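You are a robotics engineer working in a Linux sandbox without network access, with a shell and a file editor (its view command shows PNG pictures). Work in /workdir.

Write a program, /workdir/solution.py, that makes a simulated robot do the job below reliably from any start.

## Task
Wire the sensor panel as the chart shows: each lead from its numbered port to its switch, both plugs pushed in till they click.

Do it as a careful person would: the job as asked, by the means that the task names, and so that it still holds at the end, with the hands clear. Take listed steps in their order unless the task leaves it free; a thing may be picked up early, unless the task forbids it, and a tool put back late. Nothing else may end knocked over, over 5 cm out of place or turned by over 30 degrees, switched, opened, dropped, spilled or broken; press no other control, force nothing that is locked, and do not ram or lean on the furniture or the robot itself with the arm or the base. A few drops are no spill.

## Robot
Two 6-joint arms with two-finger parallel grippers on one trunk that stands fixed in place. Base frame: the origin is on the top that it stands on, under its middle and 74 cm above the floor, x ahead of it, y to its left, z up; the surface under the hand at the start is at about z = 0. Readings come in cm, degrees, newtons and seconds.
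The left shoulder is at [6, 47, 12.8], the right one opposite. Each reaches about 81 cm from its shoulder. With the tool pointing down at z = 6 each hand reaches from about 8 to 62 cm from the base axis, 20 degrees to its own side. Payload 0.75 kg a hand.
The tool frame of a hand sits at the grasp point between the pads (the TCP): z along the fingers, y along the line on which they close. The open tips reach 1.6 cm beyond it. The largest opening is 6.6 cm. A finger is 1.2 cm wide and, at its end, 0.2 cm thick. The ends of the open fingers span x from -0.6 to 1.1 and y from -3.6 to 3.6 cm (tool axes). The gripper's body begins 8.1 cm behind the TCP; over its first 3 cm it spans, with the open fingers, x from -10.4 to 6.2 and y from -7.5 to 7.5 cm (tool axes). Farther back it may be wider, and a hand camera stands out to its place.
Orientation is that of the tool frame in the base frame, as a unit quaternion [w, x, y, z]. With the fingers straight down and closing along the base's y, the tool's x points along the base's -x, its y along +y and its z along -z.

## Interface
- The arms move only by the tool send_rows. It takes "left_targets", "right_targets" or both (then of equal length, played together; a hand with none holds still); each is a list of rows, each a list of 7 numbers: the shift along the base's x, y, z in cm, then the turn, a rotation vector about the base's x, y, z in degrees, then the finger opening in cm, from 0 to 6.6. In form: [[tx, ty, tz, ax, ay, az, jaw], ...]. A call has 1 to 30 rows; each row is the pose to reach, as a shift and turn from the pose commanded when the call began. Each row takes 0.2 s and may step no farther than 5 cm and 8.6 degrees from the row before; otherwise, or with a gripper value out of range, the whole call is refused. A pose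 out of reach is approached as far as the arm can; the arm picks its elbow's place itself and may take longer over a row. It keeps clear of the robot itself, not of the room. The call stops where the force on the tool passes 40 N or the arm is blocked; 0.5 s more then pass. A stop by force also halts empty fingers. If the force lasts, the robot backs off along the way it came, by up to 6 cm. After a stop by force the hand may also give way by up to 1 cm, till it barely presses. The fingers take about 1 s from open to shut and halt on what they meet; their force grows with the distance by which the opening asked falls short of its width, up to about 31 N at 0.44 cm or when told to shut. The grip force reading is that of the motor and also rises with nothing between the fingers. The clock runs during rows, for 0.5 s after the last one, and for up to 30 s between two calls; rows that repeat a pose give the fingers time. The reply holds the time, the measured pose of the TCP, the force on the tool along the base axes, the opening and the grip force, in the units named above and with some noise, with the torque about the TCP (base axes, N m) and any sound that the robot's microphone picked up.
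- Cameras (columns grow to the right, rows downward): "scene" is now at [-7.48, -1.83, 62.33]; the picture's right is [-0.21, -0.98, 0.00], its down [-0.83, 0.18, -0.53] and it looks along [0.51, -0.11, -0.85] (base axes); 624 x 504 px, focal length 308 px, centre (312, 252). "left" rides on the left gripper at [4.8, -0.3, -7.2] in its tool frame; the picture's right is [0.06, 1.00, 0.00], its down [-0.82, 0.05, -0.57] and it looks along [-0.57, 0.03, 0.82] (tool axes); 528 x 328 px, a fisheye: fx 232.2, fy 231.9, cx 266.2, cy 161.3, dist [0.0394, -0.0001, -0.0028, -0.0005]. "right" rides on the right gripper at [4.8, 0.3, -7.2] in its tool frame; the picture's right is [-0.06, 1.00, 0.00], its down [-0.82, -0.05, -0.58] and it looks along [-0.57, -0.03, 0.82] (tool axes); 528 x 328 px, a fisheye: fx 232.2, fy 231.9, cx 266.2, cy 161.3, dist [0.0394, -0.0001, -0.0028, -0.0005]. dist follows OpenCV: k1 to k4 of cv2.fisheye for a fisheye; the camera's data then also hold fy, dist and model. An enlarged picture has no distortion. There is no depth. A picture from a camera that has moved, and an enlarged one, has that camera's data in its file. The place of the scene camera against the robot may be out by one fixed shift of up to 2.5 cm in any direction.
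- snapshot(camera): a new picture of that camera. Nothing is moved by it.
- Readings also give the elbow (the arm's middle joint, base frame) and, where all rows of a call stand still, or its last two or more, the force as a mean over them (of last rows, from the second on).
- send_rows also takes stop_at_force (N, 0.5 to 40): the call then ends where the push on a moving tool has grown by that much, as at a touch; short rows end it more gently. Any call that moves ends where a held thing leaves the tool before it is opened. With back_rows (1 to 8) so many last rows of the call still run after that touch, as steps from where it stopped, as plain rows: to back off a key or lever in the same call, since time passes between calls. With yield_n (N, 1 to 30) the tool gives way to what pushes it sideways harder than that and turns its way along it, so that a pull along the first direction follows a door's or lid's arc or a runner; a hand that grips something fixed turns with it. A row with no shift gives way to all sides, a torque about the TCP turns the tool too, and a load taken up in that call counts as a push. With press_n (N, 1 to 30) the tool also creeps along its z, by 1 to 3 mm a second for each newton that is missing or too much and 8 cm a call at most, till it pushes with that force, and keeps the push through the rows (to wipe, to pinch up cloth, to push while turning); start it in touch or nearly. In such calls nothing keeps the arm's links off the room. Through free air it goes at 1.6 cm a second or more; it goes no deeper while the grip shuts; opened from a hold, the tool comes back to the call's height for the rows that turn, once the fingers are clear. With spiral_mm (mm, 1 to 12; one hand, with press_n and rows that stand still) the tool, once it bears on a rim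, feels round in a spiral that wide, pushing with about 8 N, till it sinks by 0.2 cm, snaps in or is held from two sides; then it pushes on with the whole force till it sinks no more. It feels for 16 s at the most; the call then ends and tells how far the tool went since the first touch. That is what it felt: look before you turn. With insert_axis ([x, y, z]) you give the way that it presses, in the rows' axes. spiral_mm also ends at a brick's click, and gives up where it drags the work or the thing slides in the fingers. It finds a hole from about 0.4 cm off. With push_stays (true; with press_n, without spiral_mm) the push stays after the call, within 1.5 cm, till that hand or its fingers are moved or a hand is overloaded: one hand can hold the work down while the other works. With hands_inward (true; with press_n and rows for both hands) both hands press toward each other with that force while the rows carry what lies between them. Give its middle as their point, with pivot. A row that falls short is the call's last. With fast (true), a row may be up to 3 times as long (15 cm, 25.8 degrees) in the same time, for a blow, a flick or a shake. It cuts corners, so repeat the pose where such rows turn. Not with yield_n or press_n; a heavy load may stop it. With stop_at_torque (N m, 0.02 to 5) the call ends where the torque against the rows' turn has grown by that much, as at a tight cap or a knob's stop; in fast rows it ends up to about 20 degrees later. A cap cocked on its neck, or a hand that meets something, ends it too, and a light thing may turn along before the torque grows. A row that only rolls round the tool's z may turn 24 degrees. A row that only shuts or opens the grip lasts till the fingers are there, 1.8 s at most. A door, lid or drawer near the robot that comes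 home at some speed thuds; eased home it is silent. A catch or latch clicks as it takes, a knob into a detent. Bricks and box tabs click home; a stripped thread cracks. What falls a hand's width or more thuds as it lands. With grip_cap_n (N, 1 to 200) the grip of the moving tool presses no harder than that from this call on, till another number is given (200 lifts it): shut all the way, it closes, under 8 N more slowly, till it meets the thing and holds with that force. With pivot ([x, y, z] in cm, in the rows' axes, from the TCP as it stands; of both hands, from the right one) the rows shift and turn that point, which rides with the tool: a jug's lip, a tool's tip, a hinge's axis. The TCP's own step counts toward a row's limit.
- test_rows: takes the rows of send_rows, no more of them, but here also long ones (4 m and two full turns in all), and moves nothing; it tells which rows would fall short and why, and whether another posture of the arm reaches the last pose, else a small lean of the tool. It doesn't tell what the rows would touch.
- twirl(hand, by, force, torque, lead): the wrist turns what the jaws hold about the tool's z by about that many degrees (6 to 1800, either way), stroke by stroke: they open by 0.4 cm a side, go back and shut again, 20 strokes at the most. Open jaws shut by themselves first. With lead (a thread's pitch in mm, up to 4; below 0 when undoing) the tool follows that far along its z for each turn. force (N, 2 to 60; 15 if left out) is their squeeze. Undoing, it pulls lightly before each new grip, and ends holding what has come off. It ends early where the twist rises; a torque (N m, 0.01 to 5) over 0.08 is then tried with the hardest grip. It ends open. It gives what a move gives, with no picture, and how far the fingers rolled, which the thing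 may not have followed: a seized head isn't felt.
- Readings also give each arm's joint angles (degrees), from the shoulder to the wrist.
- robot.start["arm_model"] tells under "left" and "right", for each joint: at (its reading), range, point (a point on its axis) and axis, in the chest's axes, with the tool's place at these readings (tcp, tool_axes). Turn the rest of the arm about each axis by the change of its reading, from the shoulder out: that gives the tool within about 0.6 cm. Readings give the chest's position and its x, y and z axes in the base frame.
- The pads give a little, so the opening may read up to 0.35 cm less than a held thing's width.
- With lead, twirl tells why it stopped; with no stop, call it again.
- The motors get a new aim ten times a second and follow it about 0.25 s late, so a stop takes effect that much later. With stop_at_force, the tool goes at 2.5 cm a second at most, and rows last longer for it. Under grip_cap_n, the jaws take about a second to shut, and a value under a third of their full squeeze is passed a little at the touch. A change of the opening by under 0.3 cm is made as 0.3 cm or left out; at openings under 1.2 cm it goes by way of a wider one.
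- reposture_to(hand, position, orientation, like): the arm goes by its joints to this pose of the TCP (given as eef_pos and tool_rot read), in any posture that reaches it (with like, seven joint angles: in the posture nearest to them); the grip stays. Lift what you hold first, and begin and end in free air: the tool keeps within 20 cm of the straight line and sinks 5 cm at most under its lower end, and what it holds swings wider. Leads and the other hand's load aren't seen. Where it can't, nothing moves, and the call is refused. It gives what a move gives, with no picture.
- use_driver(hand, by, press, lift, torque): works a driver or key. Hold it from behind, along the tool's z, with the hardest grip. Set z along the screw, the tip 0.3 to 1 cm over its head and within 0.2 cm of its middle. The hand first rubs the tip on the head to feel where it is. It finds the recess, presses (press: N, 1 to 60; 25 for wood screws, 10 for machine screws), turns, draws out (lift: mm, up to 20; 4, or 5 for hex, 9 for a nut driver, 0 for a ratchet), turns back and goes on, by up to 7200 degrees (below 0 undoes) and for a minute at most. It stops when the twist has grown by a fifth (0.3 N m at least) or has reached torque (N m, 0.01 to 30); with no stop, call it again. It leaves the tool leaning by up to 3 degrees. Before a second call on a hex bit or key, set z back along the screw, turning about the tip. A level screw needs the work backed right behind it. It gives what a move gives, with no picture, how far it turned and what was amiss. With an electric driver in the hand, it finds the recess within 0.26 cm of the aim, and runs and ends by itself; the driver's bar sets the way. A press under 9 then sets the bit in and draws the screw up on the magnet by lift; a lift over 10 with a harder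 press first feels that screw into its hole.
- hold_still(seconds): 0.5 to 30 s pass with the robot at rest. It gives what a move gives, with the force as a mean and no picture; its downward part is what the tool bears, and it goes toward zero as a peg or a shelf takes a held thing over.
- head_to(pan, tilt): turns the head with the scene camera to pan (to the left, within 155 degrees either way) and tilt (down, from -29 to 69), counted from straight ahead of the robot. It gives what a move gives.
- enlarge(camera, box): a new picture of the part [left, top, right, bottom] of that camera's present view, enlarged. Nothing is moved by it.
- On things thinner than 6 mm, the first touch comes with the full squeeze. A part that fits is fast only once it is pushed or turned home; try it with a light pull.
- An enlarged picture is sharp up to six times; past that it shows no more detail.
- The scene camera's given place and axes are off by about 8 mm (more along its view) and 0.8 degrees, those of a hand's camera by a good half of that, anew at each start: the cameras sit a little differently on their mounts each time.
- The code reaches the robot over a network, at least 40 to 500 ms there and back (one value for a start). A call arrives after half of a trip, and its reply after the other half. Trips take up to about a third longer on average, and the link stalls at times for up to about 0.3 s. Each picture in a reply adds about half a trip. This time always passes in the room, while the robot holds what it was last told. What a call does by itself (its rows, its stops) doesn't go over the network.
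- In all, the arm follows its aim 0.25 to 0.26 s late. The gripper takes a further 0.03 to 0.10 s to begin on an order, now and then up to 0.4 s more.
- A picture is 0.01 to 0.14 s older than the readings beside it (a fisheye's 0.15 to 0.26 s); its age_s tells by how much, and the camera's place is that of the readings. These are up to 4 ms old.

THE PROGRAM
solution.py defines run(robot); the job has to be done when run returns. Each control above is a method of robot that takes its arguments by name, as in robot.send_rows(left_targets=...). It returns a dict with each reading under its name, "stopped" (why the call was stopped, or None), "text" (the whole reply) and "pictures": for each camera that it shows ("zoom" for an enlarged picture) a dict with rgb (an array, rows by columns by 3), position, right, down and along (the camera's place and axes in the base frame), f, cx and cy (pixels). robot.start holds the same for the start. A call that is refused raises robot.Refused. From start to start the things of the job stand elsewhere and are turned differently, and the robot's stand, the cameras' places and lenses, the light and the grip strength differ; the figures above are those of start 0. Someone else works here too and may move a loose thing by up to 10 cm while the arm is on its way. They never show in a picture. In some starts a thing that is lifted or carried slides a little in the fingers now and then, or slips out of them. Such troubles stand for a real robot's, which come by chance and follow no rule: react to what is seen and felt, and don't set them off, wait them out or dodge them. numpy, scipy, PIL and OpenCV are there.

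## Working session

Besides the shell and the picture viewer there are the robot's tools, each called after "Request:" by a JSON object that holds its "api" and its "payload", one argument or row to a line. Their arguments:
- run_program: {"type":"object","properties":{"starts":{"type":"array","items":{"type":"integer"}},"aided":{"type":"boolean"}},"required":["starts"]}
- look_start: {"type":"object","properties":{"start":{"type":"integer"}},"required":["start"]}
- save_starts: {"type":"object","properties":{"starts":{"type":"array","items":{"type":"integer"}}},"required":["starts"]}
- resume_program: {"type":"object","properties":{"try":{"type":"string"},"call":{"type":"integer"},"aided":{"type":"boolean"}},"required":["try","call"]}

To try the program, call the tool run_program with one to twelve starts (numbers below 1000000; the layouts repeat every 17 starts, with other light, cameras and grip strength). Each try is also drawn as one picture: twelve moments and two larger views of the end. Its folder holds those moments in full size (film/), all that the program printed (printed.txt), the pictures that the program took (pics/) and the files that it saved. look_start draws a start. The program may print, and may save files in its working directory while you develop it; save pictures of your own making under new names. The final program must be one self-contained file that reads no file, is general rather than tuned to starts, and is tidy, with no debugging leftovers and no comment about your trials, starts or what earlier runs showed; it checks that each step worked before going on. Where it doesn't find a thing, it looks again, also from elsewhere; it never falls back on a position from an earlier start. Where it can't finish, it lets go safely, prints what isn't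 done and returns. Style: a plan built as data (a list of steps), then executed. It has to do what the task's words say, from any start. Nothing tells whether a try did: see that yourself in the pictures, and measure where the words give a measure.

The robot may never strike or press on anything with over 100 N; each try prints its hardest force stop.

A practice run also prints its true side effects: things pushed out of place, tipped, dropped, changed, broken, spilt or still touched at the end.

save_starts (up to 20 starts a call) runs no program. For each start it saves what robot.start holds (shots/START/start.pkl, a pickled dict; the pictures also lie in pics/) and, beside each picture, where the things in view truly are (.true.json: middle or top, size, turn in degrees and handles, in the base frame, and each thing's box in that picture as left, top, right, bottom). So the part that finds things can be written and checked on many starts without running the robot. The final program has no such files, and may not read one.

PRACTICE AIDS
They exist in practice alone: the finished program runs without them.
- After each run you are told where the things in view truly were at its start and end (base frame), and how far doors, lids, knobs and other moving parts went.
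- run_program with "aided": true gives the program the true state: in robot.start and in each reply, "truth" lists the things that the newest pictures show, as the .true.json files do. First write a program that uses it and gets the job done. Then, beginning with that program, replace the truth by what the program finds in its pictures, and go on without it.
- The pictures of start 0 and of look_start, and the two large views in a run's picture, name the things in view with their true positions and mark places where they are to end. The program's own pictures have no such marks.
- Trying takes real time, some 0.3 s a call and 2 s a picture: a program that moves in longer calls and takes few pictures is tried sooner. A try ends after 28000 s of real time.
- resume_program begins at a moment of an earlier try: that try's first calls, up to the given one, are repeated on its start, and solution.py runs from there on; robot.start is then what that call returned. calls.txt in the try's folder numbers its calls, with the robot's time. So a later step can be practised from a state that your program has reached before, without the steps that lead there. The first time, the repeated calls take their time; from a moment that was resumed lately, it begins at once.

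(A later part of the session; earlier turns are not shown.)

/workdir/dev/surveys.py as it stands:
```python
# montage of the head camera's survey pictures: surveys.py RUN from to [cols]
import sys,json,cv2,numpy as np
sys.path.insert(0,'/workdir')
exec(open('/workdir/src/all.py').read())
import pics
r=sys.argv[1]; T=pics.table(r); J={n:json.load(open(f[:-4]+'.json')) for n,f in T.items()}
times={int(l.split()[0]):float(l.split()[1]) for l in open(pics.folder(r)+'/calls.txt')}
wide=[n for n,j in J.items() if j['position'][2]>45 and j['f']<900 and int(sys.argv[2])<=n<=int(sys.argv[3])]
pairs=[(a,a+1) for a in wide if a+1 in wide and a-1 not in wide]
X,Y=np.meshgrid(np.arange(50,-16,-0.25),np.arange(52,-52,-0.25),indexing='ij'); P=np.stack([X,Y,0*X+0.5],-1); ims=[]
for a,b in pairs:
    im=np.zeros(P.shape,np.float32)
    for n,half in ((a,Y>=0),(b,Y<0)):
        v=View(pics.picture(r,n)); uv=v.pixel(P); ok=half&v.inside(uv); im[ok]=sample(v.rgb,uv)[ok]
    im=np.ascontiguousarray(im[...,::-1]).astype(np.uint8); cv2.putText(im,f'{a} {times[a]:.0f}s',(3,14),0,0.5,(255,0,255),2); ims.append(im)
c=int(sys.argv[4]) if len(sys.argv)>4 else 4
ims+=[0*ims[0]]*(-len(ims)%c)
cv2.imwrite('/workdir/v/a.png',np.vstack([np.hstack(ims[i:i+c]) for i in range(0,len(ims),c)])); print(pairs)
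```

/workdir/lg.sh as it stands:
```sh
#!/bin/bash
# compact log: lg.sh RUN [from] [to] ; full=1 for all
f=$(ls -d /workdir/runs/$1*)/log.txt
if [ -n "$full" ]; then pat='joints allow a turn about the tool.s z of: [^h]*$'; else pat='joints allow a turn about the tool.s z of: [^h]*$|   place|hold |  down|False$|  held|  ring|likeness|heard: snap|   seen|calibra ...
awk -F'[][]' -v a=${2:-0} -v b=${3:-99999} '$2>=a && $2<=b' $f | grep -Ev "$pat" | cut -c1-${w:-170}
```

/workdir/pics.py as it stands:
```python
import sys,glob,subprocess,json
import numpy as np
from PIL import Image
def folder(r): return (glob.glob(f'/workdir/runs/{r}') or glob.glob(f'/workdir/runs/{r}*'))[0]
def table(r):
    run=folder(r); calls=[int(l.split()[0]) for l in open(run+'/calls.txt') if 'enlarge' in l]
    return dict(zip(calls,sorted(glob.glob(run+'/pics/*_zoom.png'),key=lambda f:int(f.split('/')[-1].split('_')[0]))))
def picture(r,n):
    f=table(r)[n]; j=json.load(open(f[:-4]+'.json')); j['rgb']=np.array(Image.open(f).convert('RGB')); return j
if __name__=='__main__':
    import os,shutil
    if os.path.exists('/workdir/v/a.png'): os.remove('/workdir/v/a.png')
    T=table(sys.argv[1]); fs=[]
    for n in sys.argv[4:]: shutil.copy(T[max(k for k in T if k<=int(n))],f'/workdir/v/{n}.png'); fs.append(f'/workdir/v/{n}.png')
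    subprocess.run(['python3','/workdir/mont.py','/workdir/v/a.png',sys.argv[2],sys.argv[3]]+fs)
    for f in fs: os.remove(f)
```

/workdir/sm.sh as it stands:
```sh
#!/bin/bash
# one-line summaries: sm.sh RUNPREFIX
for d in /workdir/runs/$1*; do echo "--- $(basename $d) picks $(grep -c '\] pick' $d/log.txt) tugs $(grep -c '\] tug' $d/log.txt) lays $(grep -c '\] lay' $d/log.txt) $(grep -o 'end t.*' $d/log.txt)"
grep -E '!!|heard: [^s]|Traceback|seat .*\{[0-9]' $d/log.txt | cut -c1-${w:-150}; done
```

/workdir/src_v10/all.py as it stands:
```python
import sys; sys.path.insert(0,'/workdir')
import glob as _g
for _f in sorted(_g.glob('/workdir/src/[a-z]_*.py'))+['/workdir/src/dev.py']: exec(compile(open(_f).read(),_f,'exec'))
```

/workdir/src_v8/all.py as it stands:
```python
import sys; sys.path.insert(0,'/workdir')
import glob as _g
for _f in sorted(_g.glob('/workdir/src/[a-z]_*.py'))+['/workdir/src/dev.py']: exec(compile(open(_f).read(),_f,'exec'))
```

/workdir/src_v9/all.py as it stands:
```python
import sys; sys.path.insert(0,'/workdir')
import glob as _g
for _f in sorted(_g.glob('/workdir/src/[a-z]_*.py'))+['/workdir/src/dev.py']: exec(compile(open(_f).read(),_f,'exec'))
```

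Request:
{"api": "run_program", "payload": {
  "starts": [201,218,235,252,269,286,303,196,213,230,204,221],
  "aided": true
}}

```text
start 201: the program ran to its end; ended at 904 s after 615 calls; force stops 0; side effects: none; picture: runs/061_start201/film.png
truly, at the start (base frame, cm): orange lead middle [19.8, 1.3, 0.3]; orange plug middle [19.6, 25.8, 0.7], turned 4.0 degrees; orange plug middle [19.8, -23.2, 0.7], turned 177.0 degrees; green lead middle [29.7, -13.4, 0.4]; green plug middle [27.8, 10.9, 0.7], turned 180.0 degrees; green plug middle [31.8, -37.7, 0.7], turned 6.0 degrees; yellow lead middle [8.6, -10.0, 0.3]; yellow plug middle [6.0, 14.3, 0.7], turned 9.0 degrees; yellow plug middle [11.0, -34.4, 0.7], turned -178.0 degrees; purple lead middle [29.7, 1.5, 0.3]; purple plug middle [29.9, 26.0, 0.7], turned 2.0 degrees; purple plug middle [28.9, -22.9, 0.7], turned 175.0 degrees; blue lead middle [15.8, -7.0, 0.3]; blue plug middle [15.1, 17.5, 0.7], turned 178.0 degrees; blue plug middle [16.8, -31.5, 0.7], turned 5.0 degrees; wiring chart middle [55.9, -0.5, 17.3], turned -78.0 degrees
truly, at the end (base frame, cm): orange lead middle [20.0, 9.0, 2.7]; orange plug middle [32.8, 12.0, 5.0], turned -88.0 degrees; orange plug middle [32.8, 3.5, 5.0], turned -90.0 degrees; green lead middle [20.9, -10.6, 2.2]; green plug middle [32.8, -22.0, 5.0], turned 88.0 degrees; green plug middle [32.8, 0.1, 5.0], turned 91.0 degrees; yellow lead middle [28.4, 12.4, 2.6]; yellow plug middle [32.8, 20.0, 5.0], turned -90.0 degrees; yellow plug middle [32.8, -3.3, 5.0], turned -91.0 degrees; purple lead middle [22.2, -24.7, 2.6]; purple plug middle [32.8, -10.1, 5.0], turned 90.0 degrees; purple plug middle [32.7, -37.0, 5.0], turned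 90.0 degrees; blue lead middle [20.5, -20.6, 2.5]; blue plug middle [32.8, -29.5, 5.0], turned -88.0 degrees; blue plug middle [32.8, -13.5, 5.1], turned -78.0 degrees
plug_in: another lead lies across the blue plug
All leads are plugged in as the chart shows.

start 218: the program ran to its end; ended at 1083 s after 808 calls; force stops 0; side effects: none; picture: runs/061_start218/film.png
truly, at the start (base frame, cm): orange lead middle [19.8, 1.4, 0.3]; orange plug middle [19.6, 25.8, 0.7], turned 4.0 degrees; orange plug middle [19.8, -23.1, 0.7], turned 177.0 degrees; green lead middle [29.7, -13.4, 0.4]; green plug middle [27.8, 10.9, 0.7], turned 180.0 degrees; green plug middle [31.9, -37.7, 0.7], turned 6.0 degrees; yellow lead middle [8.6, -10.0, 0.3]; yellow plug middle [6.0, 14.3, 0.7], turned 9.0 degrees; yellow plug middle [11.0, -34.4, 0.7], turned -178.0 degrees; purple lead middle [29.7, 1.6, 0.3]; purple plug middle [29.9, 26.0, 0.7], turned 2.0 degrees; purple plug middle [28.9, -22.9, 0.7], turned 175.0 degrees; blue lead middle [15.8, -7.0, 0.3]; blue plug middle [15.1, 17.5, 0.7], turned 179.0 degrees; blue plug middle [16.8, -31.5, 0.7], turned 5.0 degrees; wiring chart middle [55.9, -0.5, 17.3], turned -78.0 degrees
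truly, at the end (base frame, cm): orange lead middle [20.0, 8.3, 2.4]; orange plug middle [32.8, 12.0, 5.0], turned -84.0 degrees; orange plug middle [32.8, 3.5, 5.0], turned -90.0 degrees; green lead middle [22.7, -13.3, 2.9]; green plug middle [32.8, -22.0, 5.0], turned 89.0 degrees; green plug middle [32.8, 0.1, 5.0], turned 91.0 degrees; yellow lead middle [21.4, 10.1, 3.0]; yellow plug middle [32.8, 20.0, 5.0], turned -87.0 degrees; yellow plug middle [32.8, -3.3, 5.0], turned -90.0 degrees; purple lead middle [21.8, -24.6, 2.7]; purple plug middle [32.8, -10.1, 5.0], turned -89.0 degrees; purple plug middle [32.8, -37.0, 4.9], turned 97.0 degrees; blue lead middle [20.6, -23.1, 2.8]; blue plug middle [32.7, -29.5, 5.0], turned -89.0 degrees; blue plug middle [32.8, -13.5, 5.0], turned -90.0 degrees
plug_in: no free way for the arm
plug_in: the yellow cord isn't where it was
All leads are plugged in as the chart shows.

start 235: the program ran to its end; ended at 804 s after 588 calls; force stops 0; side effects: none; picture: runs/061_start235/film.png
truly, at the start (base frame, cm): orange lead middle [19.8, 1.3, 0.3]; orange plug middle [19.6, 25.8, 0.7], turned 4.0 degrees; orange plug middle [19.8, -23.2, 0.7], turned 177.0 degrees; green lead middle [29.7, -13.4, 0.4]; green plug middle [27.8, 10.9, 0.7], turned 180.0 degrees; green plug middle [31.8, -37.7, 0.7], turned 6.0 degrees; yellow lead middle [8.6, -10.0, 0.3]; yellow plug middle [6.0, 14.3, 0.7], turned 9.0 degrees; yellow plug middle [11.0, -34.4, 0.7], turned -178.0 degrees; purple lead middle [29.7, 1.5, 0.3]; purple plug middle [29.9, 26.0, 0.7], turned 2.0 degrees; purple plug middle [28.9, -22.9, 0.7], turned 175.0 degrees; blue lead middle [15.8, -7.0, 0.3]; blue plug middle [15.1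, 17.5, 0.7], turned 178.0 degrees; blue plug middle [16.8, -31.5, 0.7], turned 5.0 degrees; wiring chart middle [55.9, -0.5, 17.3], turned -78.0 degrees
truly, at the end (base frame, cm): orange lead middle [21.2, 6.5, 3.1]; orange plug middle [32.8, 12.0, 5.0], turned -86.0 degrees; orange plug middle [32.8, 3.5, 5.0], turned -91.0 degrees; green lead middle [20.9, -10.4, 2.4]; green plug middle [32.8, -22.0, 5.0], turned 89.0 degrees; green plug middle [32.8, 0.1, 5.0], turned 90.0 degrees; yellow lead middle [20.9, 9.0, 2.8]; yellow plug middle [32.8, 20.0, 5.0], turned -85.0 degrees; yellow plug middle [32.8, -3.3, 5.0], turned -90.0 degrees; purple lead middle [21.7, -24.1, 2.9]; purple plug middle [32.8, -10.1, 5.0], turned -88.0 degrees; purple plug middle [32.8, -37.0, 5.0], turned 94.0 degrees; blue lead middle [20.1, -21.6, 3.1]; blue plug middle [32.8, -13.5, 5.0], turned -89.0 degrees; blue plug middle [32.7, -29.5, 5.0], turned -91.0 degrees
All leads are plugged in as the chart shows.

start 252: the program ran to its end; ended at 1800 s after 1213 calls; force stops 1, the hardest at 43 N; side effects: none; picture: runs/061_start252/film.png
truly, at the start (base frame, cm): orange lead middle [19.8, 1.3, 0.3]; orange plug middle [19.6, 25.8, 0.7], turned 4.0 degrees; orange plug middle [19.8, -23.2, 0.7], turned 177.0 degrees; green lead middle [29.7, -13.4, 0.4]; green plug middle [27.8, 10.9, 0.7], turned 180.0 degrees; green plug middle [31.8, -37.7, 0.7], turned 6.0 degrees; yellow lead middle [8.6, -10.0, 0.3]; yellow plug middle [6.0, 14.3, 0.7], turned 9.0 degrees; yellow plug middle [11.0, -34.4, 0.7], turned -178.0 degrees; purple lead middle [29.7, 1.5, 0.3]; purple plug middle [29.9, 26.0, 0.7], turned 2.0 degrees; purple plug middle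 [28.9, -22.9, 0.7], turned 175.0 degrees; blue lead middle [15.8, -7.0, 0.3]; blue plug middle [15.1, 17.5, 0.7], turned 178.0 degrees; blue plug middle [16.8, -31.5, 0.7], turned 5.0 degrees; wiring chart middle [55.9, -0.5, 17.3], turned -78.0 degrees
truly, at the end (base frame, cm): orange lead middle [20.6, 10.3, 2.5]; orange plug middle [32.8, 12.0, 5.0], turned -89.0 degrees; orange plug middle [32.8, 3.5, 5.0], turned -90.0 degrees; green lead middle [20.8, -10.7, 2.4]; green plug middle [32.8, -22.0, 5.0], turned 89.0 degrees; green plug middle [32.8, 0.1, 5.0], turned 91.0 degrees; yellow lead middle [20.9, 8.8, 3.0]; yellow plug middle [32.8, 20.0, 5.0], turned -89.0 degrees; yellow plug middle [32.8, -3.3, 5.0], turned -85.0 degrees; purple lead middle [28.3, -22.9, 4.7]; purple plug middle [32.8, -37.0, 5.0], turned 91.0 degrees; purple plug middle [32.8, -10.1, 5.0], turned 92.0 degrees; blue lead middle [23.7, -18.2, 5.1]; blue plug middle [32.8, -13.5, 4.9], turned 94.0 degrees; blue plug middle [32.8, -29.5, 5.0], turned -90.0 degrees
plug_in: stopped in row 6 (right hand): the force on the tool passed its limit at 43 N (the readings are from after the stop); the commanded pose is now the measured one
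The purple plug has come out of its socket.
The blue plug isn't home in its socket.
The purple plug isn't home in its socket.
plug_in: stopped in row 5 (right hand): the held thing left the tool; the commanded pose is now the measured one
The purple plug isn't home in its socket.
plug_in: stopped in row 4 (left hand): the held thing left the tool; the commanded pose is now the measured one
The purple plug isn't home in its socket.
plug_in: the purple plug has slipped out
plug_in: the purple lead can't be taken where it lies
plug_in: stopped in row 4 (right hand): the held thing left the tool; the commanded pose is now the measured one
plug_in: stopped in row 6 (right hand): the held thing left the tool; the commanded pose is now the measured one
All leads are plugged in as the chart shows.

start 269: the program ran to its end; ended at 881 s after 657 calls; force stops 0; side effects: none; picture: runs/061_start269/film.png
truly, at the start (base frame, cm): orange lead middle [19.8, 1.3, 0.3]; orange plug middle [19.6, 25.8, 0.7], turned 4.0 degrees; orange plug middle [19.8, -23.2, 0.7], turned 177.0 degrees; green lead middle [29.7, -13.4, 0.4]; green plug middle [27.8, 10.9, 0.7], turned 180.0 degrees; green plug middle [31.8, -37.7, 0.7], turned 6.0 degrees; yellow lead middle [8.6, -10.0, 0.3]; yellow plug middle [6.0, 14.3, 0.7], turned 9.0 degrees; yellow plug middle [11.0, -34.4, 0.7], turned -178.0 degrees; purple lead middle [29.7, 1.5, 0.3]; purple plug middle [29.9, 26.0, 0.7], turned 2.0 degrees; purple plug middle [28.9, -22.9, 0.7], turned 175.0 degrees; blue lead middle [15.8, -7.0, 0.3]; blue plug middle [15.1, 17.5, 0.7], turned 178.0 degrees; blue plug middle [16.8, -31.5, 0.7], turned 5.0 degrees; wiring chart middle [55.9, -0.5, 17.3], turned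 -78.0 degrees
truly, at the end (base frame, cm): orange lead middle [19.8, 7.8, 2.6]; orange plug middle [32.8, 12.0, 5.1], turned -98.0 degrees; orange plug middle [32.7, 3.5, 5.0], turned -87.0 degrees; green lead middle [20.8, -10.7, 2.4]; green plug middle [32.8, -22.0, 5.0], turned 89.0 degrees; green plug middle [32.8, 0.1, 5.0], turned 90.0 degrees; yellow lead middle [20.9, 9.1, 2.8]; yellow plug middle [32.8, 20.0, 4.9], turned -79.0 degrees; yellow plug middle [32.8, -3.3, 4.9], turned -93.0 degrees; purple lead middle [21.7, -23.5, 2.3]; purple plug middle [32.8, -10.1, 5.0], turned -64.0 degrees; purple plug middle [32.7, -37.0, 5.0], turned 93.0 degrees; blue lead middle [20.3, -21.7, 2.5]; blue plug middle [32.8, -29.5, 5.0], turned -87.0 degrees; blue plug middle [32.8, -13.5, 5.0], turned 91.0 degrees
plug_in: another lead lies across the purple plug
plug_in: another lead lies across the blue plug
plug_in: another lead lies across the blue plug
All leads are plugged in as the chart shows.

start 286: the program ran to its end; ended at 971 s after 718 calls; force stops 0; side effects: none; picture: runs/061_start286/film.png
truly, at the start (base frame, cm): orange lead middle [19.8, 1.4, 0.3]; orange plug middle [19.6, 25.8, 0.7], turned 4.0 degrees; orange plug middle [19.8, -23.1, 0.7], turned 177.0 degrees; green lead middle [29.7, -13.4, 0.4]; green plug middle [27.8, 10.9, 0.7], turned 180.0 degrees; green plug middle [31.9, -37.7, 0.7], turned 6.0 degrees; yellow lead middle [8.6, -10.0, 0.3]; yellow plug middle [6.0, 14.3, 0.7], turned 9.0 degrees; yellow plug middle [11.0, -34.4, 0.7], turned -178.0 degrees; purple lead middle [29.7, 1.6, 0.3]; purple plug middle [29.9, 26.0, 0.7], turned 2.0 degrees; purple plug middle [28.9, -22.9, 0.7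], turned 175.0 degrees; blue lead middle [15.8, -7.0, 0.3]; blue plug middle [15.1, 17.5, 0.7], turned 179.0 degrees; blue plug middle [16.8, -31.5, 0.7], turned 5.0 degrees; wiring chart middle [55.9, -0.5, 17.3], turned -78.0 degrees
truly, at the end (base frame, cm): orange lead middle [20.8, 7.0, 2.9]; orange plug middle [32.8, 12.0, 5.0], turned -73.0 degrees; orange plug middle [32.7, 3.4, 5.0], turned -88.0 degrees; green lead middle [20.9, -10.3, 2.2]; green plug middle [32.7, -22.0, 5.0], turned 89.0 degrees; green plug middle [32.8, 0.1, 5.0], turned 92.0 degrees; yellow lead middle [20.9, 8.9, 2.7]; yellow plug middle [32.8, 20.0, 5.0], turned -82.0 degrees; yellow plug middle [32.8, -3.3, 5.0], turned -91.0 degrees; purple lead middle [21.4, -23.5, 3.1]; purple plug middle [32.8, -10.1, 5.0], turned -89.0 degrees; purple plug middle [32.7, -37.0, 5.0], turned 91.0 degrees; blue lead middle [20.3, -22.8, 3.0]; blue plug middle [32.8, -13.5, 5.0], turned -89.0 degrees; blue plug middle [32.8, -29.6, 5.0], turned -88.0 degrees
plug_in: the purple plug didn't click in
plug_in: another lead lies across the blue plug
All leads are plugged in as the chart shows.

start 303: the program ran to its end; ended at 891 s after 635 calls; force stops 0; side effects: none; picture: runs/061_start303/film.png
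truly, at the start (base frame, cm): orange lead middle [19.8, 1.4, 0.3]; orange plug middle [19.6, 25.8, 0.7], turned 4.0 degrees; orange plug middle [19.8, -23.1, 0.7], turned 177.0 degrees; green lead middle [29.7, -13.4, 0.4]; green plug middle [27.8, 10.9, 0.7], turned 180.0 degrees; green plug middle [31.9, -37.7, 0.7], turned 6.0 degrees; yellow lead middle [8.6, -10.0, 0.3]; yellow plug middle [6.0, 14.3, 0.7], turned 9.0 degrees; yellow plug middle [11.0, -34.4, 0.7], turned -178.0 degrees; purple lead middle [29.7, 1.6, 0.3]; purple plug middle [29.9, 26.0, 0.7], turned 2.0 degrees; purple plug middle [28.9, -22.9, 0.7], turned 175.0 degrees; blue lead middle [15.8, -7.0, 0.3]; blue plug middle [15.1, 17.5, 0.7], turned 179.0 degrees; blue plug middle [16.8, -31.5, 0.7], turned 5.0 degrees; wiring chart middle [55.9, -0.5, 17.3], turned -78.0 degrees
truly, at the end (base frame, cm): orange lead middle [20.0, 8.3, 2.5]; orange plug middle [32.8, 12.0, 5.0], turned 84.0 degrees; orange plug middle [32.8, 3.5, 5.0], turned -90.0 degrees; green lead middle [20.9, -10.6, 2.2]; green plug middle [32.8, -22.0, 4.9], turned -88.0 degrees; green plug middle [32.8, 0.1, 5.0], turned -96.0 degrees; yellow lead middle [20.9, 9.3, 2.9]; yellow plug middle [32.7, 20.0, 5.0], turned -89.0 degrees; yellow plug middle [32.8, -3.3, 5.0], turned -90.0 degrees; purple lead middle [26.9, -27.3, 5.6]; purple plug middle [32.8, -10.1, 5.1], turned -112.0 degrees; purple plug middle [32.8, -37.0, 5.0], turned 91.0 degrees; blue lead middle [20.2, -22.6, 3.2]; blue plug middle [32.8, -13.5, 5.0], turned -89.0 degrees; blue plug middle [32.8, -29.5, 5.0], turned 92.0 degrees
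plug_in: another lead lies across the orange plug
The purple plug isn't home in its socket.
All leads are plugged in as the chart shows.

start 196: the program ran to its end; ended at 700 s after 527 calls; force stops 0; side effects: none; picture: runs/061_start196/film.png
truly, at the start (base frame, cm): orange lead middle [17.3, 8.9, 0.3]; orange plug middle [14.9, 33.3, 0.7], turned 9.0 degrees; orange plug middle [19.6, -15.4, 0.7], turned -178.0 degrees; green lead middle [24.8, 6.5, 0.4]; green plug middle [21.0, 30.7, 0.7], turned -172.0 degrees; green plug middle [27.9, -17.8, 0.7], turned 11.0 degrees; yellow lead middle [10.5, 5.7, 0.3]; yellow plug middle [10.5, 30.2, 0.7], turned 3.0 degrees; yellow plug middle [10.4, -18.8, 0.7], turned 176.0 degrees; purple lead middle [25.5, -3.8, 0.3]; purple plug middle [20.5, 19.7, 0.7], turned 3.0 degrees; purple plug middle [31.5, -27.1, 0.7], turned -179.0 degrees; blue lead middle [17.6, -12.6, 0.3]; blue plug middle [14.2, 11.6, 0.7], turned -175.0 degrees; blue plug middle [21.2, -36.9, 0.7], turned 12.0 degrees; wiring chart middle [53.2, -0.9, 17.3], turned -94.0 degrees
truly, at the end (base frame, cm): orange lead middle [20.1, 13.8, 2.4]; orange plug middle [32.8, 17.0, 5.0], turned -81.0 degrees; orange plug middle [32.8, 8.5, 5.0], turned -91.0 degrees; green lead middle [24.8, -10.3, 3.8]; green plug middle [32.8, 5.1, 5.0], turned 88.0 degrees; green plug middle [32.8, -17.0, 5.0], turned 92.0 degrees; yellow lead middle [20.9, 14.0, 2.9]; yellow plug middle [32.8, 25.0, 5.0], turned -88.0 degrees; yellow plug middle [32.8, 1.7, 5.0], turned -92.0 degrees; purple lead middle [21.6, -18.7, 2.3]; purple plug middle [32.8, -32.0, 5.0], turned -87.0 degrees; purple plug middle [32.8, -5.1, 5.0],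 turned 91.0 degrees; blue lead middle [20.1, -16.5, 2.8]; blue plug middle [32.8, -24.5, 5.0], turned 81.0 degrees; blue plug middle [32.8, -8.5, 5.0], turned 90.0 degrees
plug_in: another lead lies across the orange plug
All leads are plugged in as the chart shows.

start 213: the program ran to its end; ended at 872 s after 625 calls; force stops 0; side effects: none; picture: runs/061_start213/film.png
truly, at the start (base frame, cm): orange lead middle [17.4, 8.9, 0.3]; orange plug middle [14.9, 33.3, 0.7], turned 9.0 degrees; orange plug middle [19.6, -15.5, 0.7], turned -178.0 degrees; green lead middle [24.8, 6.5, 0.4]; green plug middle [21.0, 30.7, 0.7], turned -172.0 degrees; green plug middle [27.9, -17.8, 0.7], turned 11.0 degrees; yellow lead middle [10.5, 5.7, 0.3]; yellow plug middle [10.5, 30.2, 0.7], turned 3.0 degrees; yellow plug middle [10.3, -18.8, 0.7], turned 176.0 degrees; purple lead middle [25.5, -3.8, 0.3]; purple plug middle [20.6, 19.7, 0.7], turned 3.0 degrees; purple plug middle [31.5, -27.1, 0.7], turned -179.0 degrees; blue lead middle [17.6, -12.6, 0.3]; blue plug middle [14.2, 11.6, 0.7], turned -175.0 degrees; blue plug middle [21.2, -36.9, 0.7], turned 12.0 degrees; wiring chart middle [53.2, -1.0, 17.3], turned -94.0 degrees
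truly, at the end (base frame, cm): orange lead middle [21.3, 9.4, 2.8]; orange plug middle [32.8, 17.0, 5.0], turned -89.0 degrees; orange plug middle [32.8, 8.5, 5.0], turned -91.0 degrees; green lead middle [20.8, -5.7, 2.4]; green plug middle [32.8, 5.0, 4.9], turned -58.0 degrees; green plug middle [32.8, -17.0, 5.0], turned -89.0 degrees; yellow lead middle [21.0, 13.8, 2.3]; yellow plug middle [32.8, 25.0, 5.0], turned -85.0 degrees; yellow plug middle [32.8, 1.7, 4.9], turned -91.0 degrees; purple lead middle [22.4, -20.5, 2.8]; purple plug middle [32.8, -32.0, 5.0], turned -88.0 degrees; purple plug middle [32.8, -5.0, 4.9], turned 92.0 degrees; blue lead middle [20.2, -16.5, 2.7]; blue plug middle [32.8, -24.5, 5.0], turned -88.0 degrees; blue plug middle [32.8, -8.5, 5.0], turned 90.0 degrees
plug_in: the orange plug didn't click in
All leads are plugged in as the chart shows.

start 230: the program ran to its end; ended at 1058 s after 813 calls; force stops 0; side effects: none; picture: runs/061_start230/film.png
truly, at the start (base frame, cm): orange lead middle [17.3, 8.9, 0.3]; orange plug middle [14.9, 33.3, 0.7], turned 9.0 degrees; orange plug middle [19.6, -15.4, 0.7], turned -178.0 degrees; green lead middle [24.8, 6.5, 0.4]; green plug middle [21.0, 30.7, 0.7], turned -172.0 degrees; green plug middle [27.9, -17.8, 0.7], turned 11.0 degrees; yellow lead middle [10.5, 5.7, 0.3]; yellow plug middle [10.5, 30.2, 0.7], turned 3.0 degrees; yellow plug middle [10.4, -18.8, 0.7], turned 176.0 degrees; purple lead middle [25.5, -3.8, 0.3]; purple plug middle [20.5, 19.7, 0.7], turned 3.0 degrees; purple plug middle [31.5, -27.1, 0.7], turned -179.0 degrees; blue lead middle [17.6, -12.6, 0.3]; blue plug middle [14.2, 11.6, 0.7], turned -175.0 degrees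; blue plug middle [21.2, -36.9, 0.7], turned 12.0 degrees; wiring chart middle [53.2, -0.9, 17.3], turned -94.0 degrees
truly, at the end (base frame, cm): orange lead middle [21.1, 12.0, 2.6]; orange plug middle [32.8, 17.0, 5.0], turned 90.0 degrees; orange plug middle [32.8, 8.5, 5.0], turned 90.0 degrees; green lead middle [20.9, -5.1, 2.4]; green plug middle [32.8, 5.1, 5.0], turned 88.0 degrees; green plug middle [32.8, -17.0, 5.0], turned -94.0 degrees; yellow lead middle [21.3, 13.8, 2.8]; yellow plug middle [32.8, 25.0, 5.0], turned 90.0 degrees; yellow plug middle [32.8, 1.7, 4.9], turned 92.0 degrees; purple lead middle [21.7, -18.5, 2.5]; purple plug middle [32.8, -32.0, 5.0], turned -88.0 degrees; purple plug middle [32.8, -5.1, 5.0], turned 90.0 degrees; blue lead middle [20.3, -15.9, 2.5]; blue plug middle [32.8, -8.5, 5.0], turned -90.0 degrees; blue plug middle [32.8, -24.5, 5.0], turned -97.0 degrees
plug_in: another lead lies across the blue plug
plug_in: stopped in row 8 (left hand): the held thing left the tool; the commanded pose is now the measured one
plug_in: the yellow cord isn't where it was
All leads are plugged in as the chart shows.

start 204: the program ran to its end; ended at 1188 s after 845 calls; force stops 2, the hardest at 40 N; side effects: none; picture: runs/061_start204/film.png
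truly, at the start (base frame, cm): orange lead middle [31.7, 1.1, 0.4]; orange plug middle [31.0, 25.5, 0.7], turned 3.0 degrees; orange plug middle [31.8, -23.3, 0.7], turned 173.0 degrees; green lead middle [33.5, -15.9, 0.4]; green plug middle [35.5, 8.3, 0.7], turned 167.0 degrees; green plug middle [33.7, -40.3, 0.7], turned 1.0 degrees; yellow lead middle [11.3, -6.5, 0.3]; yellow plug middle [14.0, 17.8, 0.7], turned -3.0 degrees; yellow plug middle [8.3, -30.9, 0.7], turned 170.0 degrees; purple lead middle [25.6, -20.5, 0.3]; purple plug middle [27.1, 3.9, 0.7], turned 0.0 degrees; purple plug middle [23.8, -45.0, 0.7], turned 173.0 degrees; blue lead middle [19.4, -1.1, 0.3]; blue plug middle [20.3, 23.4, 0.7], turned 175.0 degrees; blue plug middle [18.8, -25.6, 0.7], turned 2.0 degrees; wiring chart middle [57.8, -16.1, 17.3], turned -93.0 degrees
truly, at the end (base frame, cm): orange lead middle [25.0, 3.4, 2.6]; orange plug middle [37.8, 7.0, 5.0], turned 90.0 degrees; orange plug middle [37.8, -1.5, 5.0], turned 91.0 degrees; green lead middle [25.9, -16.4, 2.3]; green plug middle [37.8, -4.9, 5.0], turned -90.0 degrees; green plug middle [37.8, -27.0, 5.0], turned 94.0 degrees; yellow lead middle [25.8, 4.3, 3.3]; yellow plug middle [37.8, -8.3, 5.0], turned 88.0 degrees; yellow plug middle [37.8, 15.0, 5.0], turned 90.0 degrees; purple lead middle [26.6, -29.1, 3.2]; purple plug middle [37.8, -42.0, 5.0], turned 92.0 degrees; purple plug middle [37.8, -15.1, 5.0], turned -88.0 degrees; blue lead middle [25.4, -28.3, 2.9]; blue plug middle [37.8, -18.5, 5.0], turned -90.0 degrees; blue plug middle [37.8, -34.5, 5.0], turned 91.0 degrees
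plug_in: stopped in row 1 (right hand): the force on the tool passed its limit at 40 N (the readings are from after the stop); the commanded pose is now the measured one
plug_in: stopped in row 17 (right hand): the force on the tool passed its limit at 40 N (the readings are from after the stop); the commanded pose is now the measured one
plug_in: another lead lies across the purple plug
plug_in: stopped in row 3 (right hand): the held thing left the tool; the commanded pose is now the measured one
All leads are plugged in as the chart shows.

start 221: the program ran to its end; ended at 700 s after 521 calls; force stops 0; side effects: none; picture: runs/061_start221/film.png
truly, at the start (base frame, cm): orange lead middle [31.7, 1.1, 0.4]; orange plug middle [31.0, 25.5, 0.7], turned 3.0 degrees; orange plug middle [31.8, -23.3, 0.7], turned 173.0 degrees; green lead middle [33.5, -15.9, 0.4]; green plug middle [35.5, 8.3, 0.7], turned 167.0 degrees; green plug middle [33.7, -40.3, 0.7], turned 1.0 degrees; yellow lead middle [11.3, -6.5, 0.3]; yellow plug middle [14.0, 17.8, 0.7], turned -3.0 degrees; yellow plug middle [8.3, -30.9, 0.7], turned 170.0 degrees; purple lead middle [25.6, -20.5, 0.3]; purple plug middle [27.1, 3.9, 0.7], turned 0.0 degrees; purple plug middle [23.8, -45.0, 0.7], turned 173.0 degrees; blue lead middle [19.4, -1.1, 0.3]; blue plug middle [20.3, 23.4, 0.7], turned 175.0 degrees; blue plug middle [18.8, -25.6, 0.7], turned 2.0 degrees; wiring chart middle [57.8, -16.0, 17.3], turned -93.0 degrees
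truly, at the end (base frame, cm): orange lead middle [25.0, 3.4, 2.4]; orange plug middle [37.8, 7.0, 5.0], turned -83.0 degrees; orange plug middle [37.8, -1.5, 5.0], turned -90.0 degrees; green lead middle [26.0, -15.6, 2.1]; green plug middle [37.8, -4.9, 5.0], turned -89.0 degrees; green plug middle [37.8, -27.0, 5.0], turned 91.0 degrees; yellow lead middle [25.9, 3.4, 3.1]; yellow plug middle [37.8, 15.0, 5.0], turned 90.0 degrees; yellow plug middle [37.8, -8.3, 5.0], turned 91.0 degrees; purple lead middle [26.6, -29.1, 2.5]; purple plug middle [37.8, -15.1, 5.0], turned -91.0 degrees; purple plug middle [37.8, -42.0, 4.9], turned 96.0 degrees; blue lead middle [25.3, -26.8, 2.5]; blue plug middle [37.8, -18.5, 5.0], turned -89.0 degrees; blue plug middle [37.8, -34.5, 5.0], turned 94.0 degrees
All leads are plugged in as the chart shows.
```

```bash
cd /workdir && cp final_v2.py solution.py; w=110 ./sm.sh 061; grep -c advance runs/061*/log.txt; grep -B12 -A14 "no free way" runs/061_start218/log.txt | grep -Ev "place|down" | cut -c1-200
```

```text
--- 061_start196 picks 11 tugs 1 lays 0 end t 697.8
[351] !! another lead lies across the orange plug
--- 061_start201 picks 12 tugs 2 lays 1 end t 900.9
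[394] !! another lead lies across the blue plug
--- 061_start204 picks 15 tugs 5 lays 1 end t 1184.3
[45] !! stopped in row 1 (right hand): the force on the tool passed its limit at 40 N (the readings are from a
[404] !! stopped in row 17 (right hand): the force on the tool passed its limit at 40 N (the readings are from
[563] !! another lead lies across the purple plug
[586] !! stopped in row 3 (right hand): the held thing left the tool; the commanded pose is now the measured o
--- 061_start213 picks 12 tugs 1 lays 1 end t 869.2
[573] !! the orange plug didn't click in
--- 061_start218 picks 12 tugs 7 lays 1 end t 1079.3
[667] !! no free way for the arm
[748] !! the yellow cord isn't where it was
--- 061_start221 picks 10 tugs 1 lays 0 end t 697.7
--- 061_start230 picks 15 tugs 6 lays 3 end t 1055.6
[319] !! another lead lies across the blue plug
[613]    ** ['heard: thud', 'stopped in row 8 (left hand): the held thing left the tool; the commanded pose is
[613] !! stopped in row 8 (left hand): the held thing left the tool; the commanded pose is now the measured on
[631] !! the yellow cord isn't where it was
--- 061_start235 picks 11 tugs 2 lays 1 end t 801.2
--- 061_start252 picks 23 tugs 5 lays 4 end t 1791.6
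[491] !! stopped in row 6 (right hand): the force on the tool passed its limit at 43 N (the readings are from 
[493]    ** ['heard: pop']
[499]   seat 1:-0.06(-0.00) 2:-0.06(0.00) 3:-0.05(0.02) 5:0.18(0.20) 7:-0.07(0.01) 8:0.33(0.35) {8, 5}
[533]   seat 1:-0.06(-0.00) 2:-0.06(-0.00) 3:-0.05(0.02) 5:0.18(0.20) 7:-0.06(0.02) 8:0.33(0.36) {8, 5}
[576]   seat 1:-0.05(0.01) 2:-0.06(-0.00) 3:-0.05(0.02) 5:0.18(0.20) 6:-0.08(0.00) 7:-0.07(0.01) 8:0.34(0.36) 
[581]   seat 1:-0.05(0.01) 2:-0.06(-0.00) 3:-0.05(0.02) 5:0.18(0.20) 6:-0.08(0.00) 7:-0.07(0.01) 8:0.33(0.36) 
[625]   seat 1:-0.06(0.00) 2:-0.06(-0.00) 3:-0.05(0.02) 4:-0.05(0.00) 5:0.19(0.21) 6:-0.08(-0.00) 7:-0.07(0.01
[670]   seat 0:-0.06(0.00) 1:-0.07(-0.01) 2:-0.05(0.01) 3:-0.04(0.02) 4:-0.02(0.03) 5:0.20(0.23) 6:-0.10(-0.02
[675]   seat 0:-0.06(-0.00) 1:-0.06(-0.01) 2:-0.05(0.01) 3:-0.05(0.02) 4:-0.03(0.02) 5:0.20(0.22) 6:-0.10(-0.0
[680]   seat 0:-0.05(0.00) 1:-0.07(-0.01) 2:-0.06(0.00) 3:-0.04(0.02) 4:-0.04(0.01) 5:0.20(0.22) 6:-0.10(-0.02
[685]   seat 0:-0.05(0.00) 1:-0.07(-0.01) 2:-0.06(0.00) 3:-0.04(0.02) 4:-0.02(0.03) 5:0.21(0.23) 6:-0.09(-0.02
[696]    ** ['heard: pop']
[768]   seat 0:-0.05(0.00) 1:-0.07(-0.01) 2:-0.05(0.01) 3:-0.04(0.02) 4:-0.02(0.03) 5:0.20(0.22) 6:-0.07(0.01)
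[773]   seat 0:-0.06(-0.00) 1:-0.07(-0.01) 2:-0.05(0.01) 3:-0.05(0.02) 4:-0.04(0.01) 5:0.21(0.23) 6:-0.07(0.01
[778]   seat 0:-0.06(-0.00) 1:-0.07(-0.01) 2:-0.05(0.01) 3:-0.05(0.02) 4:-0.03(0.02) 5:0.20(0.23) 6:-0.06(0.01
[804]   seat 0:-0.06(-0.01) 1:-0.07(-0.01) 2:-0.05(0.01) 3:-0.04(0.02) 4:-0.03(0.02) 5:0.20(0.22) 6:-0.07(0.01
[829]   seat 0:-0.06(-0.01) 1:-0.07(-0.01) 2:-0.05(0.01) 3:-0.04(0.02) 4:-0.03(0.02) 5:0.20(0.23) 6:-0.06(0.02
[875]   seat 0:-0.06(-0.01) 1:-0.08(-0.02) 2:-0.06(0.00) 3:-0.04(0.02) 4:-0.03(0.02) 5:0.20(0.22) 6:-0.07(0.01
[886] !! stopped in row 5 (right hand): the held thing left the tool; the commanded pose is now the measured o
[897]   seat 0:-0.06(-0.01) 1:-0.08(-0.02) 2:-0.05(0.01) 3:-0.04(0.02) 4:-0.02(0.03) 5:0.59(0.61) 6:-0.07(0.00
[908] !! stopped in row 4 (left hand): the held thing left the tool; the commanded pose is now the measured on
[917]   seat 0:-0.06(-0.00) 1:-0.08(-0.02) 2:-0.06(0.00) 3:-0.04(0.02) 4:-0.02(0.02) 5:0.75(0.78) 6:-0.07(0.01
[928]    ** ['heard: pop']
[954] !! the purple plug has slipped out
[979] !! the purple lead can't be taken where it lies
[1008] !! stopped in row 4 (right hand): the held thing left the tool; the commanded pose is now the measured 
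[1042]    ** ['heard: pop']
[1048]    ** ['heard: thud', 'stopped in row 6 (right hand): the held thing left the tool; the commanded pose 
[1048] !! stopped in row 6 (right hand): the held thing left the tool; the commanded pose is now the measured 
--- 061_start269 picks 13 tugs 4 lays 0 end t 877.9
[202] !! another lead lies across the purple plug
[416] !! another lead lies across the blue plug
[429] !! another lead lies across the blue plug
--- 061_start286 picks 13 tugs 3 lays 1 end t 968.7
[247] !! the purple plug didn't click in
[518] !! another lead lies across the blue plug
--- 061_start303 picks 12 tugs 2 lays 0 end t 888.2
[304] !! another lead lies across the orange plug
[480]   seat 1:-0.08(0.00) 2:-0.08(-0.00) 3:-0.07(-0.00) 5:0.06(0.13) 6:-0.11(0.00) 7:-0.09(0.00) 8:-0.09(-0.0
[485]   seat 1:-0.08(0.01) 2:-0.08(-0.00) 3:-0.07(-0.01) 5:0.06(0.14) 6:-0.11(0.00) 7:-0.08(0.00) 8:-0.09(-0.0
[531]   seat 0:-0.02(0.00) 1:-0.09(-0.00) 2:-0.08(-0.00) 3:-0.07(-0.01) 5:0.07(0.15) 6:-0.12(-0.00) 7:-0.07(0.
[575]   seat 0:-0.03(-0.01) 1:-0.07(0.01) 2:-0.08(-0.00) 3:-0.07(-0.01) 4:-0.06(0.00) 5:0.07(0.15) 6:-0.12(-0.
[581]   seat 0:-0.01(0.00) 1:-0.09(-0.00) 2:-0.08(-0.00) 3:-0.07(-0.00) 4:-0.06(-0.00) 5:0.07(0.15) 6:-0.12(-0
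[587]   seat 0:-0.03(-0.02) 1:-0.07(0.01) 2:-0.08(-0.00) 3:-0.07(-0.01) 4:-0.06(-0.00) 5:0.07(0.14) 6:-0.12(-0
[593]   seat 0:-0.01(0.00) 1:-0.09(-0.00) 2:-0.08(-0.00) 3:-0.07(-0.01) 4:-0.06(-0.00) 5:0.07(0.14) 6:-0.12(-0
[604]    ** ['heard: pop']
runs/061_start196/log.txt:1
runs/061_start201/log.txt:0
runs/061_start204/log.txt:3
runs/061_start213/log.txt:1
runs/061_start218/log.txt:2
runs/061_start221/log.txt:1
runs/061_start230/log.txt:4
runs/061_start235/log.txt:2
runs/061_start252/log.txt:3
runs/061_start269/log.txt:1
runs/061_start286/log.txt:1
runs/061_start303/log.txt:1
[655]   seat 0:-0.03(0.02) 1:-0.04(-0.01) 2:-0.08(-0.00) 3:-0.06(-0.00) 5:-0.03(-0.00) 6:-0.08(-0.00) 7:-0.08(0.00) 8:0.04(0.01) 9:-0.05(-0.06) set()
[655] survey {'y': [(-7, 5, -131, 1.0)]}
[656] pick yellow left 20 28 15 15.3 gap 40.5
[659]    seen [-8.    4.3   1.41] -130 3 1.0 0.78 shift [-0.26  0.22  0.  ]
[662]    seen [-8.02  4.5   1.24] -130 3 0.77
[662]    hold [ 0.   -1.3   3.26]
[665]    shut 1.3 [-0.26  0.12  0.03]
[667]    held [-0.61 -0.12  1.84] [-0.88 -0.01  0.47] 0.7 w 1.3
[667] insert yellow 4 left 0
[667] !! no free way for the arm
[676] == plug_in 1 3
[676] == plug yellow 4
[684] survey {'y': [(-7, 6, -122, 1.0)]}
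[702] tug yellow [ 2.85 16.5   0.7 ] 38 left 0 28 0 gap 30.8 to [14.88 18.9   2.64]
[707]    cord [ 0.26 -0.33  0.  ] [ 0.23 -0.29  0.  ]
[707]    hold [ 0.  -1.3  2. ]
[710]    touch 0.2 0.04 2.4
[711]    touch 0.4 0.01 3.0
[712]    touch 0.6 0.02 2.7
[713]    touch 0.8 0.15 7.5
[714]    touch 1.0 0.35 10.5
[715]    shut 0.3 [ 0.29 -0.32  0.13]
```

```bash
cd /workdir && grep -B14 "!! stopped.*force" runs/061_start204/log.txt runs/061_start252/log.txt -h | grep -Ev "   place" | cut -c1-170
```

```text
[33] survey {'o': [(31, -21, -94, 0.99), (31, 25, 89, 0.98)], 'y': [(8, -28, -97, 1.0), (14, 17, 83, 1.0)], 'g': [(33, -38, -92, 0.98), (35, 8, 78, 0.98)], 'b': [(18, -23
[33] ranks {'o': [0.0, 1.5, 7.7], 'y': [0.0, 1.5, 27.3], 'g': [0.0, 1.5, 4.5], 'b': [0.0, 1.5, 19.1], 'p': [0.0, 1.5, 13.4]}
[33] == plug_in 0 0
[33] == plug green 7
[35]   seat  set()
[35] survey {'o': [(31, -21, -94, 0.99), (31, 25, 89, 0.98)], 'y': [(8, -28, -97, 1.0), (14, 17, 83, 1.0)], 'g': [(33, -38, -92, 0.98), (35, 8, 78, 0.98)], 'b': [(18, -23
[36] pick green right 20 28 15 5.1 gap 5.4
[39]    seen [ 32.38 -39.88   0.45] -92 -1 1.0 0.86 shift [-0.07 -0.77 -0.  ]
[42]    seen [ 32.53 -40.14   0.45] -92 -1 0.77
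[42]    hold [ 0.02 -1.3   3.26]
[44]    down [-0.45 -0.14  0.26] z 1.85
[45]    ** ['stopped in row 1 (right hand): the force on the tool passed its limit at 40 N (the readings are from after the stop); the commanded pose is now the measured 
[45] !! stopped in row 1 (right hand): the force on the tool passed its limit at 40 N (the readings are from after the stop); the commanded pose is now the measured one
--
[386]   seat 1:-0.08(0.00) 2:-0.06(0.00) 3:-0.08(0.01) 7:-0.08(-0.00) set()
[386] survey {'y': [(6, -31, -88, 1.0)], 'b': [(24, 24, 82, 1.0), (18, -22, -94, 1.0)], 'p': [(20, -42, -99, 0.99), (24, 4, 86, 0.99)]}
[387] pick yellow right 10 35 -15 4.1 gap 32.1
[391]    seen [  4.56 -33.24   0.68] -89 -2 1.0 0.86 shift [-1.39 -0.67  0.  ]
[394]    seen [  4.7  -33.37   0.59] -90 -2 0.85
[394]    hold [ 0.04 -1.3   2.95]
[396]    down [0.08 0.03 0.12] z 1.83
[397]    shut 1.29 [0.05 0.   0.02]
[399]    held [-0.79 -0.13  2.2 ] [-0.8  0.   0.6] 0.62 w 1.29
[399] insert yellow 4 right 0
[401]    advance [  4.93 -31.39  18.94]
[404]    ** ['stopped in row 17 (right hand): the force on the tool passed its limit at 40 N (the readings are from after the stop); the commanded pose is now the measure
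[404] !! stopped in row 17 (right hand): the force on the tool passed its limit at 40 N (the readings are from after the stop); the commanded pose is now the measured one
--
[471]   seat 1:-0.06(0.00) 2:-0.06(-0.00) 3:-0.05(0.02) 5:-0.08(-0.05) 7:-0.07(0.01) 8:-0.03(0.00) 9:-0.10(0.04) set()
[471] survey {'y': [(4, 11, 81, 1.0), (10, -35, -62, 0.98)], 'b': [(18, -35, 140, 0.87)]}
[472] pick blue right 20 28 8 8.4 gap 15.4
[476]    seen [ 17.99 -33.25   1.16] 152 -35 1.0 0.38 shift [0.63 0.81 0.  ]
[477]    regrasp 10 42 15
[479]    seen [ 18.08 -33.07   1.14] 139 0 0.75
[479]    hold [ 1.14 -1.3   2.95]
[481]    down [-0.08 -0.09  0.12] z 2.28
[482]    shut 1.3 [-0.1  -0.1   0.03]
[484]    held [-0.64  0.2   1.91] [-0.87  0.11  0.49] 0.27 w 1.3
[484] lay [ 13.05 -24.4    1.77] 135
[491]    ** ['stopped in row 6 (right hand): the force on the tool passed its limit at 43 N (the readings are from after the stop); the commanded pose is now the measured
[491] !! stopped in row 6 (right hand): the force on the tool passed its limit at 43 N (the readings are from after the stop); the commanded pose is now the measured one
```

```bash
cd /workdir && ./lg.sh 061_start218 430 808 | grep -Ev "touch|push|seat|shut|cord \[|== " | cut -c1-150; python3 dev/surveys.py 061_start218 430 808 5; cp v/a.png v/b.png; ./lg.sh 061_start204 330 520 | grep -Ev "touch|push|seat|shut|cord \[|== " | cut -c1-150; awk '$1>=399 && $1<=412' runs/061_start204/calls.txt | tr '\n' ';'; python3 dev/surveys.py 061_start204 300 640 5
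```

```text
[430] survey {'y': [(3, 13, 100, 0.99), (10, -34, -79, 0.99)], 'b': [(14, -1, 56, 0.99), (22, -43, -47, 0.97)]}
[431] pick blue right 10 28 0 9.4 gap 19.4
[442] insert blue 8 right 0
[449]    socket [ 0.38  0.36 -0.29] 8 0.18
[473] survey {'y': [(3, 13, 100, 1.0), (10, -34, -83, 0.99)], 'b': [(19, 0, 52, 0.98)]}
[474] pick blue right 0 28 0 1.7 gap 14.4
[485] insert blue 6 right 0
[489]    socket [ 0.35  0.23 -0.2 ] 6 0.97
[512] survey {'y': [(3, 13, 100, 1.0), (10, -34, -81, 0.99)]}
[512] ranks {'y': [0.0, 1.5, 27.6]}
[517] survey {'y': [(3, 13, 100, 1.0), (10, -34, -82, 0.99)]}
[518] pick yellow left 32 22 8 6.3 gap 31.1
[530] insert yellow 0 left 0
[532]    advance [ 2.9  12.64 26.11]
[539]    socket [ 0.39  0.15 -0.  ] 0 0.88
[562] survey {}
[582] tug yellow [ 2.04 26.89  0.7 ] 164 left 0 28 0 gap 31.6 to [9.15 8.96 2.64]
[609] survey {}
[629] tug yellow [ 3.  12.9  0.7] -165 left 0 28 0 gap 30.6 to [17.15 17.04  2.64]
[655] survey {'y': [(-7, 5, -131, 1.0)]}
[656] pick yellow left 20 28 15 15.3 gap 40.5
[667] insert yellow 4 left 0
[667] !! no free way for the arm
[684] survey {'y': [(-7, 6, -122, 1.0)]}
[702] tug yellow [ 2.85 16.5   0.7 ] 38 left 0 28 0 gap 30.8 to [14.88 18.9   2.64]
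[728] survey {}
[745] tug yellow [ 5.47 19.07  0.7 ] 15 left 0 28 0 gap 28.2 to [18.85 16.96  2.64]
[748] !! the yellow cord isn't where it was
[758] survey {'y': [(-10, 35, 142, 0.96)]}
[759] pick yellow left -10 28 -8 13.2 gap 43.7
[771] insert yellow 4 left 0
[776]    socket [ 0.32  0.   -0.02] 4 0.97
[808] survey {}
[808] end t 1079.3
[(469, 470), (508, 509), (513, 514), (557, 558), (604, 605), (650, 651), (679, 680), (723, 724), (753, 754), (803, 804)]
[332]    socket [0.31 0.15 0.05] 2 0.98
[382] survey {'y': [(6, -31, -89, 1.0)], 'b': [(24, 24, 82, 1.0), (18, -22, -94, 1.0)], 'p': [(20, -42, -99, 0.99), (24, 4, 85, 0.98)]}
[382] ranks {'y': [0.0, -8.1, 32.1], 'b': [0.0, 1.5, 17.5], 'p': [0.0, 1.5, 16.1]}
[386] survey {'y': [(6, -31, -88, 1.0)], 'b': [(24, 24, 82, 1.0), (18, -22, -94, 1.0)], 'p': [(20, -42, -99, 0.99), (24, 4, 86, 0.99)]}
[387] pick yellow right 10 35 -15 4.1 gap 32.1
[399] insert yellow 4 right 0
[401]    advance [  4.93 -31.39  18.94]
[404]    ** ['stopped in row 17 (right hand): the force on the tool passed its limit at 40 N (the readings are from after the stop); the commanded pos
[404] !! stopped in row 17 (right hand): the force on the tool passed its limit at 40 N (the readings are from after the stop); the commanded pose is 
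[417] survey {'y': [(14, 6, 87, 1.0), (1, -5, -156, 0.74)], 'b': [(18, -22, -96, 1.0), (24, 24, 82, 0.99)], 'p': [(20, -42, -98, 0.99), (24, 4, 85, 0.
[418] pick yellow left -10 28 8 1.2 gap 24.3
[429] insert yellow 0 left 0
[435]    socket [ 0.05  0.83 -0.  ] 0 0.8
[461] survey {'y': [(18, 2, -44, 0.99)], 'b': [(18, -22, -95, 1.0), (24, 24, 81, 0.92)], 'p': [(20, -42, -99, 0.99), (24, 4, 86, 0.99)]}
[462] pick yellow right 0 22 0 6.1 gap 20.2
[473] insert yellow 4 right 0
[477]    socket [ 0.37 -0.17  0.1 ] 4 0.98
[504] survey {'b': [(18, -22, -95, 1.0), (24, 24, 81, 1.0)], 'p': [(20, -42, -99, 0.99), (24, 4, 86, 0.99)]}
[504] ranks {'b': [0.0, 1.5, 17.6], 'p': [0.0, 1.5, 16.1]}
[509] survey {'b': [(18, -22, -95, 1.0), (24, 24, 81, 1.0)], 'p': [(20, -42, -99, 0.99), (24, 4, 86, 0.98)]}
[510]    ** ["right hand would fall short: row 27, 28 (row 27: the arm would meet the robot's body; short by 3.1 cm and 0.0 degrees; no clear posture 
[511]    ** ["right hand would fall short: row 27 (row 27: the arm would meet the robot's body; short by 2.1 cm and 0.0 degrees; no clear posture reac
[512]    ** ["right hand would fall short: row 25, 26 (row 25: the arm would meet the robot's body; short by 3.0 cm and 0.0 degrees; no clear posture 
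[513]    ** ["right hand would fall short: row 27 (row 27: the arm would meet the robot's body; short by 1.8 cm and 0.0 degrees; no clear posture reac
[514]    ** ["right hand would fall short: row 27, 28 (row 27: the arm would meet the robot's body; short by 3.1 cm and 0.0 degrees; no clear posture 
[515]    ** ["right hand would fall short: row 28, 29 (row 28: the arm would meet the robot's body; short by 2.9 cm and 0.0 degrees; no clear posture 
399 570.9 s enlarge;400 571.4 s test_rows;401 573.0 s send_rows;402 579.8 s send_rows;403 586.5 s send_rows;404 590.3 s send_rows;405 591.9 s send_rows;406 595.1 s send_rows;407 597.6 s send_rows;408 598.7 s send_rows;409 600.6 s send_rows;410 601.9 s send_rows;411 602.1 s test_rows;412 603.7 s send_rows;[(313, 314), (379, 380), (383, 384), (414, 415), (457, 458), (500, 501), (505, 506), (555, 556), (568, 569), (594, 595)]
```

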